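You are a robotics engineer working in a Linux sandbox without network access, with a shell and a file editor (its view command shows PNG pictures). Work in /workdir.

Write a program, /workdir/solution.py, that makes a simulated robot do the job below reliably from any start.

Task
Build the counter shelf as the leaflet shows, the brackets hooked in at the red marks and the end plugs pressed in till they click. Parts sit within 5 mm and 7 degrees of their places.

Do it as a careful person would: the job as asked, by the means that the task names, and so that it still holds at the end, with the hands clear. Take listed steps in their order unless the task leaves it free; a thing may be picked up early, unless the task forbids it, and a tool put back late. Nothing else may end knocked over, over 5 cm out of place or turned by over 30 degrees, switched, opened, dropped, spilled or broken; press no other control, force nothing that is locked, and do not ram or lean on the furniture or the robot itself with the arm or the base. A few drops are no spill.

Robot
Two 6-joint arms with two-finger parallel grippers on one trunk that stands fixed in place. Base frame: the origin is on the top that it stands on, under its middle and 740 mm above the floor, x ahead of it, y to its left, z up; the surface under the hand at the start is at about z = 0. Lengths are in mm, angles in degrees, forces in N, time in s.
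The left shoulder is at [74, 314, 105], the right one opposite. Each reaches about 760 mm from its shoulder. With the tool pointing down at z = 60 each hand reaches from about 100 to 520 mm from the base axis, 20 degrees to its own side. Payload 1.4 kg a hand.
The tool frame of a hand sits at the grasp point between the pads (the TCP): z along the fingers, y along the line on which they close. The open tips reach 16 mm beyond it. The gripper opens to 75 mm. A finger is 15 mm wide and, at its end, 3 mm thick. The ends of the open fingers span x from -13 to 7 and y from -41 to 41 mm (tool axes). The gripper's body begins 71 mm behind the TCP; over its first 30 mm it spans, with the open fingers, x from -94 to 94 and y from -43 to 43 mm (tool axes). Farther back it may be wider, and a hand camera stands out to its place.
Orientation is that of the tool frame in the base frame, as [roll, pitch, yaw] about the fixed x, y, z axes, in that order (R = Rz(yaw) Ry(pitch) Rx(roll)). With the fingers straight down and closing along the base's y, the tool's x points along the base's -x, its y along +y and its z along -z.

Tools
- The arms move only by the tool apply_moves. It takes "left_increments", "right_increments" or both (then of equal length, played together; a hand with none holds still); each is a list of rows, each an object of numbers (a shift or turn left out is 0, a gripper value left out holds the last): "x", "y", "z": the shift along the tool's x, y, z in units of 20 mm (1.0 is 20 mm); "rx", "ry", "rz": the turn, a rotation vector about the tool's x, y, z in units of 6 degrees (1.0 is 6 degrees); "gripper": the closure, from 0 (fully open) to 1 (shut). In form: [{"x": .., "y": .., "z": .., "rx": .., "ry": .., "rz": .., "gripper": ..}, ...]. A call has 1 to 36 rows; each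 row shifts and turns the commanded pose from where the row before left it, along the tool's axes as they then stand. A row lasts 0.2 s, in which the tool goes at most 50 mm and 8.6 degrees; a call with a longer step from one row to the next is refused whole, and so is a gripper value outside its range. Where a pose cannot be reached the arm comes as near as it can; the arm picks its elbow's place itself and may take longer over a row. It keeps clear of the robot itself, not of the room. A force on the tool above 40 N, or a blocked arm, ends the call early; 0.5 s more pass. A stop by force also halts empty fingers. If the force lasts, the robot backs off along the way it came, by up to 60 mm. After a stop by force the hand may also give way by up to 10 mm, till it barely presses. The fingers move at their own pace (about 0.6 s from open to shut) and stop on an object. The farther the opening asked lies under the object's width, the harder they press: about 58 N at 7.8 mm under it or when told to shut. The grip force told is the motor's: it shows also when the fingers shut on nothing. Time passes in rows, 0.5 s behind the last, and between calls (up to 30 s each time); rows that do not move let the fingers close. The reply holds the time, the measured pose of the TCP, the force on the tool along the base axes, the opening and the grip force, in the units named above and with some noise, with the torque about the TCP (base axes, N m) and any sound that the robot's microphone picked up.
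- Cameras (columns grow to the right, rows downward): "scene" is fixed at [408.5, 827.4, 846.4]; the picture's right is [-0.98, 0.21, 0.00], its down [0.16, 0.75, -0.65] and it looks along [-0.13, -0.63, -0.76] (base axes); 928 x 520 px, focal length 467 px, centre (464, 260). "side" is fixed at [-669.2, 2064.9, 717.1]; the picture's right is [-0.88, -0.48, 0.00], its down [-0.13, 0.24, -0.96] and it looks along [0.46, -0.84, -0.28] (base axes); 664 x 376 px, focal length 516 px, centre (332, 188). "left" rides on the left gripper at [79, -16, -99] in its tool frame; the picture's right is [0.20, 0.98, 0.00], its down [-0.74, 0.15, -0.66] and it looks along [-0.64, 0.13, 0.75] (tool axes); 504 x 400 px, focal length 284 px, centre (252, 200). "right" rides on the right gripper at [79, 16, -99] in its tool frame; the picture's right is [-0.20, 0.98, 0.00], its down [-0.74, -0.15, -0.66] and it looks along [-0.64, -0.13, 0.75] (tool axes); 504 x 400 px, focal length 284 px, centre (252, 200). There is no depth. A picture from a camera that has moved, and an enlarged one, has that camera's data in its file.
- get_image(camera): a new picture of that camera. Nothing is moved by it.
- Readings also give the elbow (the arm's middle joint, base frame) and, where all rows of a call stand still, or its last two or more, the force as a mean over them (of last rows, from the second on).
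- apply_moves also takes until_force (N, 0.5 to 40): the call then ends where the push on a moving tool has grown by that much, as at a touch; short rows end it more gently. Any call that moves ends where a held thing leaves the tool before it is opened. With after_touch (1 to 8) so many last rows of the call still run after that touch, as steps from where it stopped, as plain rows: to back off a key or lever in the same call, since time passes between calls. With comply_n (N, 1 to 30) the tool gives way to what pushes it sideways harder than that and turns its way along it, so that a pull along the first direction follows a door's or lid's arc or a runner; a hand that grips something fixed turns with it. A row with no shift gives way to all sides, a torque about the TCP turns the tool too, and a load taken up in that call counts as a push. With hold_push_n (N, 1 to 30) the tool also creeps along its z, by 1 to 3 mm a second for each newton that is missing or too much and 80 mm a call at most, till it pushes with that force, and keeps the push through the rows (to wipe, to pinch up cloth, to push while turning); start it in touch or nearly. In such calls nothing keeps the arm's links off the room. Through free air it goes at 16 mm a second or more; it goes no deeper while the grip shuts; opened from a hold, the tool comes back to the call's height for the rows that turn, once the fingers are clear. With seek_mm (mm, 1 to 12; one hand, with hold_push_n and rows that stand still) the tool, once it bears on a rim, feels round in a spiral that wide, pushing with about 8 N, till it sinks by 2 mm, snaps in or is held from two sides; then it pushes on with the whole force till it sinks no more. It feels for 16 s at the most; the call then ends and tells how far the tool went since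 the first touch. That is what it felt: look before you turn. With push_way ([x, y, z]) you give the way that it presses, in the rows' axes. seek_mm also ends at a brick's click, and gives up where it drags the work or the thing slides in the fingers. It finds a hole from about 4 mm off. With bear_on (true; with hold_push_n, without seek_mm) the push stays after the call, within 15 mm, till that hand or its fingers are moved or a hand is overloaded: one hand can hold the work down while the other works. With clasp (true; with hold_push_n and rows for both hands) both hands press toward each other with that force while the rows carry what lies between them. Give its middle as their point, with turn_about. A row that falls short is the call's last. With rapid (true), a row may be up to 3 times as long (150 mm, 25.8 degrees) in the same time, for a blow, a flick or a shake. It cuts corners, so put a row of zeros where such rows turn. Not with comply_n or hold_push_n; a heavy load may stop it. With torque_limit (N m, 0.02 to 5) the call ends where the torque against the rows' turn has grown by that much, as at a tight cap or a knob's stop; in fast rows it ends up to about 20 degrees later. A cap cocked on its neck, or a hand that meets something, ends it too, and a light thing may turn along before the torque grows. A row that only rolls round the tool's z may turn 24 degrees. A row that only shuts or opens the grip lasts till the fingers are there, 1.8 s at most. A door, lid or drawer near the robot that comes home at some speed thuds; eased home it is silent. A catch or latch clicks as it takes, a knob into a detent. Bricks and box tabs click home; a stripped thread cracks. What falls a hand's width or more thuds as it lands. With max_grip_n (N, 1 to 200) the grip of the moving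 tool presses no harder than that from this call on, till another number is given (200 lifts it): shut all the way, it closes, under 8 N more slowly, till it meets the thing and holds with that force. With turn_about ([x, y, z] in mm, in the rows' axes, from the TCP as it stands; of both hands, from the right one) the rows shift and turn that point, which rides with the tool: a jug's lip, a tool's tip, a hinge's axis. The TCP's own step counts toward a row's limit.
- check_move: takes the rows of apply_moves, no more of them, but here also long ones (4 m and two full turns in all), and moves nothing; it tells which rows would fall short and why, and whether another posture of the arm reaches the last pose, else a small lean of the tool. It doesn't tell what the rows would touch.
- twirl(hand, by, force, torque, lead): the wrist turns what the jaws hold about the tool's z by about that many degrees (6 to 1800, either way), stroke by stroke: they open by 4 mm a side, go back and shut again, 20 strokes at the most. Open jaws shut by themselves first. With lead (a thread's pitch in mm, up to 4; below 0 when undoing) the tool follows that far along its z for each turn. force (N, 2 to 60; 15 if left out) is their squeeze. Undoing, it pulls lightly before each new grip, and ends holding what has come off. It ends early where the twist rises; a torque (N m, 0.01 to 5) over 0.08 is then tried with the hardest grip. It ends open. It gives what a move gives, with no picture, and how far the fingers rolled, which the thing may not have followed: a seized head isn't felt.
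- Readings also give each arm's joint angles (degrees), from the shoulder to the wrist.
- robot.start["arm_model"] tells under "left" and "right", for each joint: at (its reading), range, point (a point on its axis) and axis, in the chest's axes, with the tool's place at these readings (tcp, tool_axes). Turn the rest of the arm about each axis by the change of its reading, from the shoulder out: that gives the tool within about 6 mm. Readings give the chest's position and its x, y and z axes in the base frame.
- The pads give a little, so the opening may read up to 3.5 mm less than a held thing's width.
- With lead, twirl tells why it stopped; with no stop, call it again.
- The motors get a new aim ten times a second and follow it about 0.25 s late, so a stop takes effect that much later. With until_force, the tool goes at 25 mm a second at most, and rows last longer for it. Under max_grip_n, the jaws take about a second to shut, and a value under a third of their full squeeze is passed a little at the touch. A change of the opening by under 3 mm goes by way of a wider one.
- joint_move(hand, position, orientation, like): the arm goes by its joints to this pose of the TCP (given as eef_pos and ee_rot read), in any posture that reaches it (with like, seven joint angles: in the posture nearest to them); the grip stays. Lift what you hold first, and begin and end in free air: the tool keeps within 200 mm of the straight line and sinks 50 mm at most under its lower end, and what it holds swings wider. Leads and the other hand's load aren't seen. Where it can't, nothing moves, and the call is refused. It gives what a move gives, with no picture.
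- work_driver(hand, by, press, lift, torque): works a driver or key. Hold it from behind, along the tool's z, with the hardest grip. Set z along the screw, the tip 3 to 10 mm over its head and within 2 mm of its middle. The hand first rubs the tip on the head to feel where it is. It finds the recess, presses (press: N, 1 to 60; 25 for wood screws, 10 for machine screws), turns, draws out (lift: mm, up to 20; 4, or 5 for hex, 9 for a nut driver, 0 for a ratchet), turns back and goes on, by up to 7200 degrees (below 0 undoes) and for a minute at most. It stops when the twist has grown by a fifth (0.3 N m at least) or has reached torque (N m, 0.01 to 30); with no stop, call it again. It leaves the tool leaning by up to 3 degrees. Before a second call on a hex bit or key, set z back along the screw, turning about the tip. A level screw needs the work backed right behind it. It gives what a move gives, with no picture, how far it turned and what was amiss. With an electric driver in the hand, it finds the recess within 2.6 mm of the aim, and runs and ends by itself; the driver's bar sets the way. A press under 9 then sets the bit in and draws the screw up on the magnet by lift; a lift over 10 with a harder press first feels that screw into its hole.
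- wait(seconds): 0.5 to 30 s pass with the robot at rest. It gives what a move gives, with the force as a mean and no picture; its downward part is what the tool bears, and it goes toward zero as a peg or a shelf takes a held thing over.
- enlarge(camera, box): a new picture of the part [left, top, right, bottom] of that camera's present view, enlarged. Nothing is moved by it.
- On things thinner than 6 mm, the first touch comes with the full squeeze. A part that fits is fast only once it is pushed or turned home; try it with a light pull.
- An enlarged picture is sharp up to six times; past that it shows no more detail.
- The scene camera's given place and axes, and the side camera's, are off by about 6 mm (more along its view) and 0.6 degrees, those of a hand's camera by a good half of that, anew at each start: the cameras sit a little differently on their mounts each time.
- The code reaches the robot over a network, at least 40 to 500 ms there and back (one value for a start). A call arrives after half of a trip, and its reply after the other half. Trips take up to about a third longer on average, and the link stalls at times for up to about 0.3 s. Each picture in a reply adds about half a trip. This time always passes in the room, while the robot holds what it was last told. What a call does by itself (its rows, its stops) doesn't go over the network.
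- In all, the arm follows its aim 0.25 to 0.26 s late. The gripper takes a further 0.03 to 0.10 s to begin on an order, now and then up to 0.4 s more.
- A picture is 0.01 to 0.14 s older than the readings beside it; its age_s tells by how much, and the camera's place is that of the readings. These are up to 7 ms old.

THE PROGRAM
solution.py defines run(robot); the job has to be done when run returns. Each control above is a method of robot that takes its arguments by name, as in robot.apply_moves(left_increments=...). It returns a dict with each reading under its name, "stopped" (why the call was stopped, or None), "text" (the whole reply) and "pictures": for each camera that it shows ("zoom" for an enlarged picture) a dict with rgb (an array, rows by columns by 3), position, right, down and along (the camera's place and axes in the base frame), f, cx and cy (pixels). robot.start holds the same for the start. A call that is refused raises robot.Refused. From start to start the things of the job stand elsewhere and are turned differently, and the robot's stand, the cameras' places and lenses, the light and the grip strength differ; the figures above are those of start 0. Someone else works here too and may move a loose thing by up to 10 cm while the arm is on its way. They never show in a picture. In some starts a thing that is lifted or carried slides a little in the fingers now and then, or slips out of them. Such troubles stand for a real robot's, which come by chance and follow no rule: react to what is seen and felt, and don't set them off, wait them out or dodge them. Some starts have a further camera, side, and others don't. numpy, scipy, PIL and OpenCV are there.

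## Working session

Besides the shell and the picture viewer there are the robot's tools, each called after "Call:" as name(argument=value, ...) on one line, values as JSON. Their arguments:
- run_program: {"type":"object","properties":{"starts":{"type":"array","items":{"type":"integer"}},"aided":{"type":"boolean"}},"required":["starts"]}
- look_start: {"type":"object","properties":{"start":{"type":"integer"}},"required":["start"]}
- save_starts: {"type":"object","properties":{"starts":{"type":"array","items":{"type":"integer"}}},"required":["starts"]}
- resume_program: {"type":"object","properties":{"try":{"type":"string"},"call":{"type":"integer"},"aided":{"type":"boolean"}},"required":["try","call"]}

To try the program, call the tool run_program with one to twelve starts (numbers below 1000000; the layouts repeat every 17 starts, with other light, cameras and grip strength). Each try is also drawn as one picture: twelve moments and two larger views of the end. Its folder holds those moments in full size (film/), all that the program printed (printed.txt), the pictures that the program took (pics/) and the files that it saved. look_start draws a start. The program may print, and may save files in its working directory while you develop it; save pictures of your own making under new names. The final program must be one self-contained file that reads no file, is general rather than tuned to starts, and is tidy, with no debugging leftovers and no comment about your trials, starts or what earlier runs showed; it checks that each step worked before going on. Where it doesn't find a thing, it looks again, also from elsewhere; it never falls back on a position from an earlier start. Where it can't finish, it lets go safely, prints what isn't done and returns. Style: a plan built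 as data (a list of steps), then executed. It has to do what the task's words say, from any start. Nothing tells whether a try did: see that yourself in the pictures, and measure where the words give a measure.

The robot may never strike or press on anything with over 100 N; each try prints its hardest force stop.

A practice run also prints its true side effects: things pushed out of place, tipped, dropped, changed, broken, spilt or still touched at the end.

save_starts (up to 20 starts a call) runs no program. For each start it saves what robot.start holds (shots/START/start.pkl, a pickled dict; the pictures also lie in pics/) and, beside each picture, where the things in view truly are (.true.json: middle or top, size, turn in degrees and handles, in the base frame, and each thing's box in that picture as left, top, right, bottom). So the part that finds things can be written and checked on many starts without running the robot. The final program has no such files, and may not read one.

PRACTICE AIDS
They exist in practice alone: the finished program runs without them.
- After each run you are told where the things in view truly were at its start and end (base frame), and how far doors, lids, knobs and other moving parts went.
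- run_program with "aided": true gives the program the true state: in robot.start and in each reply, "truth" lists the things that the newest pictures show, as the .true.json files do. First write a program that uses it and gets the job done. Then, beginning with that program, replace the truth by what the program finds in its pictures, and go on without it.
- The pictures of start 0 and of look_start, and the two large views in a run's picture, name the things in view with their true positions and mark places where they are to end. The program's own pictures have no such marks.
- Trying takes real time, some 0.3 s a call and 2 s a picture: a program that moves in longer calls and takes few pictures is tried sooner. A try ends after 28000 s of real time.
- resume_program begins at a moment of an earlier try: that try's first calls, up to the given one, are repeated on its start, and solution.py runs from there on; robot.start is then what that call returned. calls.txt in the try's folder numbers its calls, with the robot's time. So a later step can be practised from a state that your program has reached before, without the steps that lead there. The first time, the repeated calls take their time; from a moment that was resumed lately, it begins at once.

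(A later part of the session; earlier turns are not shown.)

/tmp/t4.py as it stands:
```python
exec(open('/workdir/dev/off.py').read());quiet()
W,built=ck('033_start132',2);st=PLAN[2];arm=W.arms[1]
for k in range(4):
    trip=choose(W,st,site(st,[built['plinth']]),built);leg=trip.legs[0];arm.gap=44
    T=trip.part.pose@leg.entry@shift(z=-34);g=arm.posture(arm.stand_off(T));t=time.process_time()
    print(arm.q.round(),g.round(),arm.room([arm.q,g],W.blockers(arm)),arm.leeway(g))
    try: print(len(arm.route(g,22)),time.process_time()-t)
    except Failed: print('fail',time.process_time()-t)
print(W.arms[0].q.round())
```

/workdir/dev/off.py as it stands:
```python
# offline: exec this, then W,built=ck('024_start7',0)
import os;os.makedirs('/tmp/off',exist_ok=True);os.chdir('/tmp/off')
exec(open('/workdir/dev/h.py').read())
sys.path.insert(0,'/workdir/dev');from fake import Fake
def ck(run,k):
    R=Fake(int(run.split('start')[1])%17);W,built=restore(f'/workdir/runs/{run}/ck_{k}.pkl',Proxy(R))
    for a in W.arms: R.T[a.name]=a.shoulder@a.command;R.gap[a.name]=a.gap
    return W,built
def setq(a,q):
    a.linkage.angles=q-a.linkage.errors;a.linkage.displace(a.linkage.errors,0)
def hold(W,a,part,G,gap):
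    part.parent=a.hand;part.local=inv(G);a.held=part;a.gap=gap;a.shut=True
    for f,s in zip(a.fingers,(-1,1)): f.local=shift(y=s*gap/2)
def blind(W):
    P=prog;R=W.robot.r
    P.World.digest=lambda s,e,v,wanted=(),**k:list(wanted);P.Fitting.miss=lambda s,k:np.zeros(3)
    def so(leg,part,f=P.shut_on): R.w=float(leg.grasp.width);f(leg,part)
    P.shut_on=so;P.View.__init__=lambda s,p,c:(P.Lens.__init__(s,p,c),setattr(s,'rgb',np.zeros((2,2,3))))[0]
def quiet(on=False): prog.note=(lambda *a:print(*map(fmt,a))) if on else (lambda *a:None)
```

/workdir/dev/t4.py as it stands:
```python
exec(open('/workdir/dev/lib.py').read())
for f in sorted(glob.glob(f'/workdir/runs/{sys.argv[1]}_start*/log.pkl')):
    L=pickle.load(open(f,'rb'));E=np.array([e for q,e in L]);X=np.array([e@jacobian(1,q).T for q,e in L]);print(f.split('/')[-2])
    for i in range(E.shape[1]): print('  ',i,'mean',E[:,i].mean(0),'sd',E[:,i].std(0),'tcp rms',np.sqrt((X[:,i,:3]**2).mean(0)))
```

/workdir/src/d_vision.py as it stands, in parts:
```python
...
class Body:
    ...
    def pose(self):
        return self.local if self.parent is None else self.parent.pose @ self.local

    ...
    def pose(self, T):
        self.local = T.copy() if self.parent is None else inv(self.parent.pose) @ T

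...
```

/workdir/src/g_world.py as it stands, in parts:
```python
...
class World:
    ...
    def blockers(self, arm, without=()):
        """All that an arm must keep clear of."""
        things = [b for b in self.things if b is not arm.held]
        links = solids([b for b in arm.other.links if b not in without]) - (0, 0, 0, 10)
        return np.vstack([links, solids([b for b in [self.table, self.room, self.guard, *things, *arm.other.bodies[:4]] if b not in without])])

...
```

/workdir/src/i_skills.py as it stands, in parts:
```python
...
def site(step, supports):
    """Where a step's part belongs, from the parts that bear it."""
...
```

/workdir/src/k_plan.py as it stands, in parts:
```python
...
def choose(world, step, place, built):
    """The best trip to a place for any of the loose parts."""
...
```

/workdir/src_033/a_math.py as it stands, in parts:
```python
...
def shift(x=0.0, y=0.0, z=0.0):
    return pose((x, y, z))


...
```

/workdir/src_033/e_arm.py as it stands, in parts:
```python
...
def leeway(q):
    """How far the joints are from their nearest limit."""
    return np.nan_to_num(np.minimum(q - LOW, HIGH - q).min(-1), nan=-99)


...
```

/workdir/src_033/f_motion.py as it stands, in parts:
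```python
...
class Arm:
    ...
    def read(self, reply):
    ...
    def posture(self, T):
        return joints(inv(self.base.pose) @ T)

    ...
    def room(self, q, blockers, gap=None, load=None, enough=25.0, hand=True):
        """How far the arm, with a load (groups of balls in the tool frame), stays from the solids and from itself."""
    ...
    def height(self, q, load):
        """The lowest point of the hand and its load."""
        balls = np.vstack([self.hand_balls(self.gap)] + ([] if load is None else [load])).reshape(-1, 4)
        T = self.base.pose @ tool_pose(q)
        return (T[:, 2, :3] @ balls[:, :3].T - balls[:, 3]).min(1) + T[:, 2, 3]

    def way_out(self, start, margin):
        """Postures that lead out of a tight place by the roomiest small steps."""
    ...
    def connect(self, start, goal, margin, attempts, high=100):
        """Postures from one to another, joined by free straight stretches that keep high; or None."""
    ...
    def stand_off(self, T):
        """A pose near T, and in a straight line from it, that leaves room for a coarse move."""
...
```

```bash
cd /workdir; cat src/i_skills.py
```

```text
# ---------------------------------------------------------------------------
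# Handling the parts
# ---------------------------------------------------------------------------

def note(*words):
    pass


def park(arm):
    if arm.sweep(arm.q, arm.rest) > 40:
        arm.go(arm.rest)


def approach(arm, T):
    """Moves coarsely to near a pose; the other arm makes way if it must."""
    goal = arm.posture(arm.stand_off(T))
    if not arm.other.shut and arm.room(goal, solids(arm.other.bodies), load=arm.load(), enough=70)[0] < 65:
        park(arm.other)
        goal = arm.posture(arm.stand_off(T))
    try:
        arm.go(goal)
    except Failed:
        if arm.other.shut or arm.other.sweep(arm.other.q, arm.other.rest) < 40:
            raise
        park(arm.other)
        arm.go(goal)


def reach_for(leg, part):
    """Brings the open fingers round a part, by sight."""
    arm, world = leg.arm, leg.arm.world
    arm.set_gap(leg.grasp.width + leg.spare)
    approach(arm, part.pose @ leg.entry @ shift(z=-BACK))
    world.unsettle(part, 2)
    for attempt in range(3):
        if part not in world.look(arm, [part]):
            world.errors.append(part)
            raise Lost(part)
        miss = difference(part.pose @ leg.entry @ shift(z=8 - BACK), arm.hand.pose)
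        note("pre", miss)
        if attempt and norm(miss[:3]) < min(5, 0.28 * leg.spare):
            break
        arm.hover(part.pose @ leg.entry @ shift(z=8 - BACK), pace=4)
    for attempt in range(3):
        miss = arm.hover(part.pose @ leg.entry)
        note("at", miss)
        if norm(miss[:3]) < 2.2 + 0.5 * attempt:
            break


def rub(arm, T, way, push):
    """Sets the fingertips at a pose and draws them along a way, bearing on with a push."""
    note("low", arm.glide(T, push=push, pace=2, strength=2, fade=4), arm.force)
    try:
        arm.carrying = push + max(0.4 * norm(push), 0.6) * unit(way)
        note("rub", arm.glide(shift(*way) @ T, strength=1.5, fade=4), arm.force)
    finally:
        arm.carrying = np.zeros(3)


def drag(part, arm, tool, push, way, end):
    note("drag", arm.name, (part.pose @ tool)[:3, 2], part.middle, push, way)
    arm.pinch_air()
    approach(arm, part.pose @ tool @ shift(z=-BACK))
    arm.world.unsettle(part, 2)
    arm.world.look(arm, [part])
    arm.hover(part.pose @ tool @ shift(z=-12))
    rub(arm, part.pose @ tool, way, push)
    part.pose = end
    part.anchor = part.anchor if part.anchor is None else shift(*way / 2) @ part.anchor
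    arm.glide(arm.hand.pose @ shift(z=-BACK), pace=4, strength=2, fade=4)


def shut_on(leg, part):
    arm, grasp = leg.arm, leg.grasp
    if grasp.gape:
        rub(arm, shift(z=-3) @ part.pose @ leg.entry, 22 * (part.pose @ grasp.pose)[:3, 2], np.array([0, 0, -1.5]))
    elif grasp.rough:
        arm.set_gap(grasp.width + 9)
        note("low", arm.glide(part.pose @ leg.entry @ shift(z=6), push=(0, 0, -1.5), strength=2, fade=6), arm.force)
    arm.set_gap(0)
    note("gap", arm.gap, grasp.width)
    if not -4 - 4 * grasp.rough < arm.gap - grasp.width < 2.5 + 8 * grasp.rough:
        arm.set_gap(grasp.width + leg.spare)
        let_go(arm)
        arm.world.errors.append(part)
        raise Lost(part)


def grip(leg, part):
    """Takes hold of a part. It then lies flat between the pads, about where it was."""
    arm, grasp, belief = leg.arm, leg.grasp, leg.arm.world.belief
    shut_on(leg, part)
    off = np.eye(4) if grasp.gape else inv(part.pose @ leg.entry) @ arm.hand.pose
    belief.attach(part, arm.hand)
    part.local = inv(grasp.pose @ shift(off[0, 3], 0, off[2, 3]) @ turn(y=rotvec(off)[1]))
    spread = np.array((1.5, 0.2, 1.5, 0.3, 1.5, 0.3)) * (1 + norm(rotvec(inv(leg.entry) @ grasp.pose)) / 15)
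    belief.loosen(part, (3, 0.3, 4, 2, 4, 1) if grasp.gape else (3, 2, 3, 9, 5, 8) if grasp.rough else spread, arm.hand.pose, keep=0)
    arm.held, arm.rough = part, bool(grasp.rough)


def let_go(arm):
    arm.held = None
    if arm.shut:
        arm.set_gap(arm.gap + SPARE)
    for back in (BACK, BACK - 7, BACK - 14):
        with contextlib.suppress(Barred):
            note("back", back, arm.glide(arm.hand.pose @ shift(z=-back), pace=4, strength=2, fade=4))
            break


def check_hold(arm):
    """Sees how the part lies in the fingers now."""
    part, world = arm.held, arm.world
    world.unsettle(part, 3)
    before = part.local
    view = world.view(arm)
    world.digest(arm, view, [part])
    note("slid", difference(inv(before), inv(part.local)))
    if part.name in FLIPS and part.strayed:
        T, lead = turned_over(part, FLIPS[part.name], [(view, screens([b for b in world.scenery(arm) if b is not part]))])
        if lead > 2:
            part.pose = part.pose @ T
            world.belief.loosen(part, (1, 0.5), keep=0)


def pick(leg, part):
    arm = leg.arm
    reach_for(leg, part)
    grip(leg, part)
    note("lift", arm.glide(shift(z=LIFT) @ arm.hand.pose, pace=4, strength=2.2, fade=4))
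    check_hold(arm)


def put_down(arm, T):
    part, belief = arm.held, arm.world.belief
    approach(arm, shift(z=15) @ T @ inv(part.local))
    check_hold(arm)
    arm.hover(shift(z=10) @ T @ inv(part.local))
    note("down", arm.glide(shift(z=-2) @ T @ inv(part.local), push=(0, 0, -1), pace=2))
    belief.attach(part, None)
    part.pose = shift(*part.pose[:2, 3] - T[:2, 3]) @ T
    belief.loosen(part, (3, 3, 0.5, 0.5, 0.5, 3), upright_axes(part), keep=0)
    part.anchor = part.pose
    let_go(arm)
    arm.world.look(arm, [part])


def set_aside(arm):
    """Lays the part in a hand on a free spot of the table, as flat as the hand allows."""
    part, world, count = arm.held, arm.world, 4000
    lying = np.array(rests(part.name))[RANDOM.integers(part.name != "plug" and part.name != "board", len(rests(part.name)), count)]
    askew = RANDOM.standard_normal((count, 2)) * RANDOM.choice((0, 10, 40), (count, 1))
    x, y, yaw = RANDOM.uniform((130, -560, 0), (480, 660, 360), (count, 3)).T
    places = spun(spun(lying, np.column_stack([x, y, 0 * x, askew, 0 * x]), part.centre), np.outer(yaw, np.eye(6)[5]), part.centre)
    heights = RANDOM.choice((0, 0, 8, 20), count)
    places[:, 2, 3] = heights - (places[:, 2, :3] @ part.shape.corners.T).min(1)
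    room = clearance(shell(part.shape), places, solids([world.room] + [b for b in world.things if b is not part]), 40.0)
    holds = Grasp(places @ inv(part.local), np.full(count, arm.gap))
    easy = ease(arm, holds, lift_stations(np.eye(4)), world.blockers(arm, arm.other.bodies)) * (room > 15)
    easy *= world.beyond(moved(places, part.shape.corners[:, [0, 1, 2, 2]])).max(1) < 0
    if not easy.any():
        raise Failed(f"no room to put the {part.name} down")
    put_down(arm, places[np.where(easy > 0, 0.3 * easy + room / 80 - norm(askew) / 20 - heights / 10 - stretch(arm, holds.pose), -99).argmax()])


def hand_over(leg, part):
    taker, giver = leg.arm, leg.arm.other
    approach(giver, leg.at @ inv(part.local))
    check_hold(giver)
    note("offer", giver.hover(leg.at @ inv(part.local), pace=5, fade=6))
    reach_for(leg, part)
    giver.held = None    # the taker's fingers may well pull it free
    try:
        grip(leg, part)
    except (Failed, Lost):
        giver.held = part
        raise
    taker.world.play({arm: arm.aim(arm.q)[None] for arm in (taker, giver)}, rapid=True)
    let_go(giver)
    check_hold(taker)
    park(giver)


def take(leg, part):
    """Does one leg of a journey. Gives whether the part then lies in the hand as planned."""
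    note("leg", leg.arm.name, leg.grasp.pose[:3, 3], leg.grasp.pose[:3, 2], leg.grasp.pose[:3, 0], leg.grasp.width, leg.grasp.firmness, leg.spare, norm(rotvec(inv(leg.entry) @ leg.grasp.pose)))
    if leg.rests:
        put_down(leg.arm.world.holder(part), leg.at)
    if leg.at is not None and not leg.rests:
        hand_over(leg, part)
    elif not leg.arm.held:
        pick(leg, part)
    off = difference(inv(part.local), leg.grasp.pose)
    return norm(off[:3]) < 5 and norm(off[3:]) < 4


def site(step, supports):
    """Where a step's part belongs, from the parts that bear it."""
    T = supports[0].pose
    if len(supports) == 2:
        U = supports[1].pose
        up = T[:3, 2] + U[:3, 2]
        along = unit(U[:3, 3] - T[:3, 3])
        T = frame((T[:3, 3] + U[:3, 3]) / 2, up - (up @ along) * along, np.cross(up, along))
    return T @ shift(*step.offset)


def bearer(supports):
    """The part that a fitted one goes along with."""
    return supports[0].chain()[0 if len(supports) == 1 else -1]


def is_seated(part, place):
    spec = PARTS[part.name]
    points = np.vstack([spec.keys, part.centre])
    return any(abs(apply(inv(place @ turn(z=angle)) @ part.pose, points) - points).max() < 4.8 for angle in spec.turns)


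class Fitting:
    """Puts the part in a hand into its place, watched by all cameras that see it."""

    def __init__(self, arm, step, supports, place):
        self.arm, self.world, self.part, self.step, self.supports = arm, arm.world, arm.held, step, supports
        self.spec, self.turn = PARTS[step.kind], turn(z=180 * ((inv(site(step, supports)) @ place)[0, 0] < 0))
        self.eyes = [arm, arm.world]

    def goal(self, stage):
        """The part's pose at a stage of the way, or in its place (None)."""
        return site(self.step, self.supports) @ self.turn @ shift(*() if stage is None else self.spec.way[stage][0])

    def tool(self, stage):
        return self.goal(stage) @ inv(self.part.local)

    def miss(self, stage):
        """How far the key points are from a stage of the way, along the part's axes."""
        return abs(apply(inv(self.goal(stage)) @ self.part.pose, self.spec.keys) - self.spec.keys).max(0)

    def spots(self):
        return apply(self.goal(None), self.step.spots)

    def look(self):
        bodies = [self.part, *self.supports]
        return [b for eye in self.eyes for b in self.world.look(eye, bodies, self.spots())]

    def doubt(self):
        """How unsure the key points are, each against the nearest part that is to bear it."""
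        keys = self.spec.keys
        nearest = np.argmin([norm(apply(self.part.pose, keys) - b.middle) for b in self.supports], 0)
        return np.max([self.world.belief.spreads(self.part, self.supports[k], keys[nearest == k]) for k in set(nearest)], 0)

    def call_watcher(self):
        """Brings the other hand's camera to where it sees most."""
        arm, watcher, world = self.arm, self.arm.other, self.world
        ghosts = [b for k in range(len(self.spec.way)) for b in arm.ghost(arm.posture(self.tool(k)))] if arm.held else []
        ghosts += arm.ghost(arm.posture(self.tool(None) @ shift(z=-BACK)), 75) if arm.held else []
        if world.send_to(watcher, world.vantages(watcher, self.spots(), [self.part, *self.supports], ghosts)):
            self.eyes = [watcher, arm, world]
        note("watcher", watcher in self.eyes)

    def line_up(self, offset):
        for attempt in range(7):
            self.arm.hover(self.goal(0) @ shift(*offset) @ inv(self.part.local), fade=10 if attempt < 3 else 16)
            if attempt < 2 or attempt % 2:
                self.look()
            miss = abs(apply(inv(self.goal(0) @ shift(*offset)) @ self.part.pose, self.spec.keys) - self.spec.keys).max(0)
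            note("miss", miss, "doubt", self.doubt())
            if (miss < np.array(self.spec.slack) * (1 + 0.1 * attempt)).all():
                return

    def back_out(self, stage):
        for back in range(stage - 1, -1, -1):
            self.arm.glide(self.tool(back), pace=2, strength=2.3, fade=5)

    def caught(self):
        return self.miss(None).max() < self.spec.caught

    def advance(self, stage, effort):
        """Moves on to a stage, and gives whether the part got there."""
        _, push, near = self.spec.way[stage]
        with contextlib.suppress(Failed):
            self.arm.glide(self.tool(stage), push=self.goal(None)[:3, :3] @ np.multiply(push, (1, 1, effort)), pace=2, strength=2.3, fade=7)
        self.world.unsettle(self.part, 1)
        self.look()
        note("stage", stage, effort, self.miss(stage), self.arm.force)
        return self.miss(stage).max() < near or self.world.clicked or self.caught()

    def push_in(self):
        """Follows the way. Where it is held up, it comes back out and gives False."""
        last = len(self.spec.way) - 1
        for stage in range(last if self.caught() else 1, last + 1):
            if not (self.advance(stage, 1) or (stage == last and self.advance(stage, 2))):
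                self.back_out(stage)
                return False
        return True

    def release(self):
        """Lets go, and gives whether the part then sits in its place."""
        world, part = self.world, self.part
        world.belief.attach(part, bearer(self.supports))
        held = part.local
        let_go(self.arm)
        for again in (False, True):
            if again:
                self.call_watcher()
            part.local = held
            away = difference(part.pose, self.goal(None), part.centre)[:3]
            part.pose = blend(part.pose, self.goal(None), 0.5)
            world.belief.loosen(part, (1 + again, (1 + again) * 60 / (40 + part.shape.radius)), keep=0)
            world.belief.loosen(part, (0, 0, 0.4 * norm(away), 0, 0, 0))
            seen = self.look()
            note("final", self.miss(None), difference(part.pose, self.goal(None)), part in seen)
            if part in seen and is_seated(part, self.goal(None)):
                return True
        world.belief.attach(part, None)
        if part not in seen:
            raise Lost(part)
        return False

    def press(self):
        """Presses on the part's top with shut fingers, ever harder till it has clicked."""
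        arm, world, up = self.arm, self.world, self.goal(None)[:3, 2]
        arm.pinch_air()
        tip = min(grid((-6, 6), 0, 15), key=lambda point: arm.hand.pose[:3, :3] @ point @ up)
        T = shift(*apply(self.part.pose, (0, 0, 14)) - apply(arm.hand.pose, tip)) @ arm.hand.pose
        arm.hover(shift(*9 * up) @ T)
        arm.glide(shift(*-2 * up) @ T, push=-2 * up, pace=2, strength=2, fade=4)
        q, sideways = arm.q, np.zeros(3)
        for force in (6, 10, 14, 18, 22, 26):
            if force < 15 or not world.clicked:
                world.play({arm: np.linspace(joints(arm.command), arm.aim(q, -force * up - sideways) + arm.bias, 5)[1:]}, rapid=True)
                sideways += 0.5 * ((arm.force @ up) * up - arm.force)
                note("press", force, arm.force, world.clicked)
        world.play({arm: np.linspace(joints(arm.command), arm.aim(q), 8)[1:]}, rapid=True)
        arm.glide(shift(*9 * up) @ T @ shift(z=-20), pace=4, strength=2, fade=4)
        return world.clicked

    def prepare(self, attempt):
        """Lines the part up before its place, with more care at each attempt."""
        for body in [self.part, self.supports[0].chain()[-1]] if attempt else self.supports:
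            self.world.unsettle(body, 0.7 + min(attempt, 2))
        self.look()
        note("first", self.miss(0), "doubt", self.doubt())
        if attempt or (self.doubt() > 0.4 * np.array(self.spec.slack)).any():
            self.call_watcher()
            self.look()
        self.line_up(RANDOM.standard_normal(3) * np.minimum(self.spec.slack, 1.5) * 0.25 * max(0, attempt - 1))

    def run(self):
        arm, part = self.arm, self.part
        self.world.clicked = False
        approach(arm, self.tool(0))
        check_hold(arm)
        for attempt in range(4):
            if not self.caught():
                self.prepare(attempt)
            if self.push_in():
                again = Leg(arm, Grasp(inv(part.local), arm.gap + 0.5), inv(part.local))
                if self.release():
                    return
                reach_for(again, part)
                grip(again, part)
                if not self.caught():
                    self.back_out(len(self.spec.way))
        raise Failed(f"the {self.step.name} doesn't go in")
```

```bash
cd /workdir; export OMP_NUM_THREADS=1; cat > /tmp/t5.py <<'E'
exec(open('/workdir/dev/off.py').read());quiet()
W,built=ck('033_start132',2);st=PLAN[2];arm=W.arms[1]
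trip=choose(W,st,site(st,[built['plinth']]),built);leg=trip.legs[0];arm.gap=44
T=trip.part.pose@leg.entry@shift(z=-34);g=arm.posture(arm.stand_off(T));t=time.process_time()
print(arm.q.round(),g.round(),arm.room([arm.q,g],W.blockers(arm)),arm.leeway(g), arm.height([arm.q,g],None))
for m,h in ((22,100),(22,40),(14,100),(14,40),(9,0)):
    t=time.process_time();print(m,h,[bool(arm.connect(arm.q,g,m,300,h)) for _ in range(3)],time.process_time()-t)
q=np.linspace(arm.q,g,20);print(arm.room(q,W.blockers(arm)).round(),arm.height(q,None).round())
E
python3 /tmp/t5.py
```

```text
[-33. -36.  92.  57.   5.  -3.] [ 4. 24. 90. 77.  0.  4.] [20.89 21.75] 8.425245485347205 [317.21  59.77]
22 100 [False, False, False] 1.8114893619999999
22 40 [False, False, False] 1.8301352779999998
14 100 [True, True, True] 0.008874536999999627
14 40 [True, True, True] 0.008744125999999852
9 0 [True, True, True] 0.008528087000000184
[21. 21. 21. 21. 22. 22. 23. 24. 24. 25. 25. 25. 25. 25. 25. 25. 25. 25. 23. 22.] [317. 312. 306. 300. 294. 283. 265. 248. 231. 214. 197. 181. 165. 149. 133. 117. 102.  88.  74.  60.]
```

```bash
cd /workdir; export OMP_NUM_THREADS=1; python3 - <<'E'
import sys;sys.path.insert(0,'/workdir/dev');from rp import rep
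rep('f_mo','''        for _ in range(2):
            if not path:
                head, tail = (self.way_out(q, margin) for q in (self.q, goal))
                path = self.connect(head[-1], tail[-1], margin, 500)''','''        for margin in (margin, margin - 4, margin - 8):
            if not path:
                head, tail = (self.way_out(q, margin) for q in (self.q, goal))
                path = self.connect(head[-1], tail[-1], margin, 400)''')
E
python3 /tmp/t4.py; (time python3 dev/fk2.py 6) 2>&1 | tail -8; grep "=====\|why\|Error" /tmp/start6/log.txt | cut -c1-140
```

```text
[-33. -36.  92.  57.   5.  -3.] [ 4. 24. 90. 77.  0.  4.] [20.89 21.75] 8.425245485347205
4 1.2862090890000002
[-33. -36.  92.  57.   5.  -3.] [ 4. 24. 90. 77.  0.  4.] [20.89 21.75] 8.425245485347205
4 1.3016028409999998
[-33. -36.  92.  57.   5.  -3.] [ 4. 24. 90. 77.  0.  4.] [20.89 21.75] 8.425245485347205
4 1.2524761140000003
[-33. -36.  92.  57.   5.  -3.] [ 4. 24. 90. 77.  0.  4.] [20.89 21.75] 8.425245485347205
4 1.2515684019999993
[ 29. -35.  91.  59.   1.  -0.]
The shelf is built.
time 1650.9000000000035

real	0m50.852s
user	0m49.868s
sys	0m0.904s
   22 c14 ===== plinth 0
  198 c107 ===== left upright 0
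  302 c184 ===== right upright 0
  412 c259 ===== lower left bracket 0
  501 c333 ===== lower right bracket 0
  583 c400 ===== lower board 0
  727 c509 ===== lower rail 0
  801 c571 ===== upper left bracket 0
  971 c684 ===== upper right bracket 0
 1005 c698    why Lost ['bracket'] ['fit_part', 'fetch']
 1011 c704 ===== upper right bracket 1
 1034 c720 ===== upper right bracket 2
 1050 c728    why Barred [''] ['fit_part', 'fetch', 'take', 'hand_over', 'reach_for', 'hover', 'glide', 'line', 'within_range']
 1056 c734 ===== upper right bracket 3
 1143 c804 ===== upper board 0
 1320 c927 ===== upper rail 0
 1430 c1015 ===== left plug 0
 1559 c1118 ===== right plug 0
```

```bash
cd /workdir; cp -r src src_034; cat solution.py; free -m; df -h /workdir | tail -1
```

```text
exec(open('/workdir/dev/h.py').read())
               total        used        free      shared  buff/cache   available
Mem:            3984         389        3212          13         678        3595
Swap:              0           0           0
/dev/vda        252G   20G   62G  24% /
```

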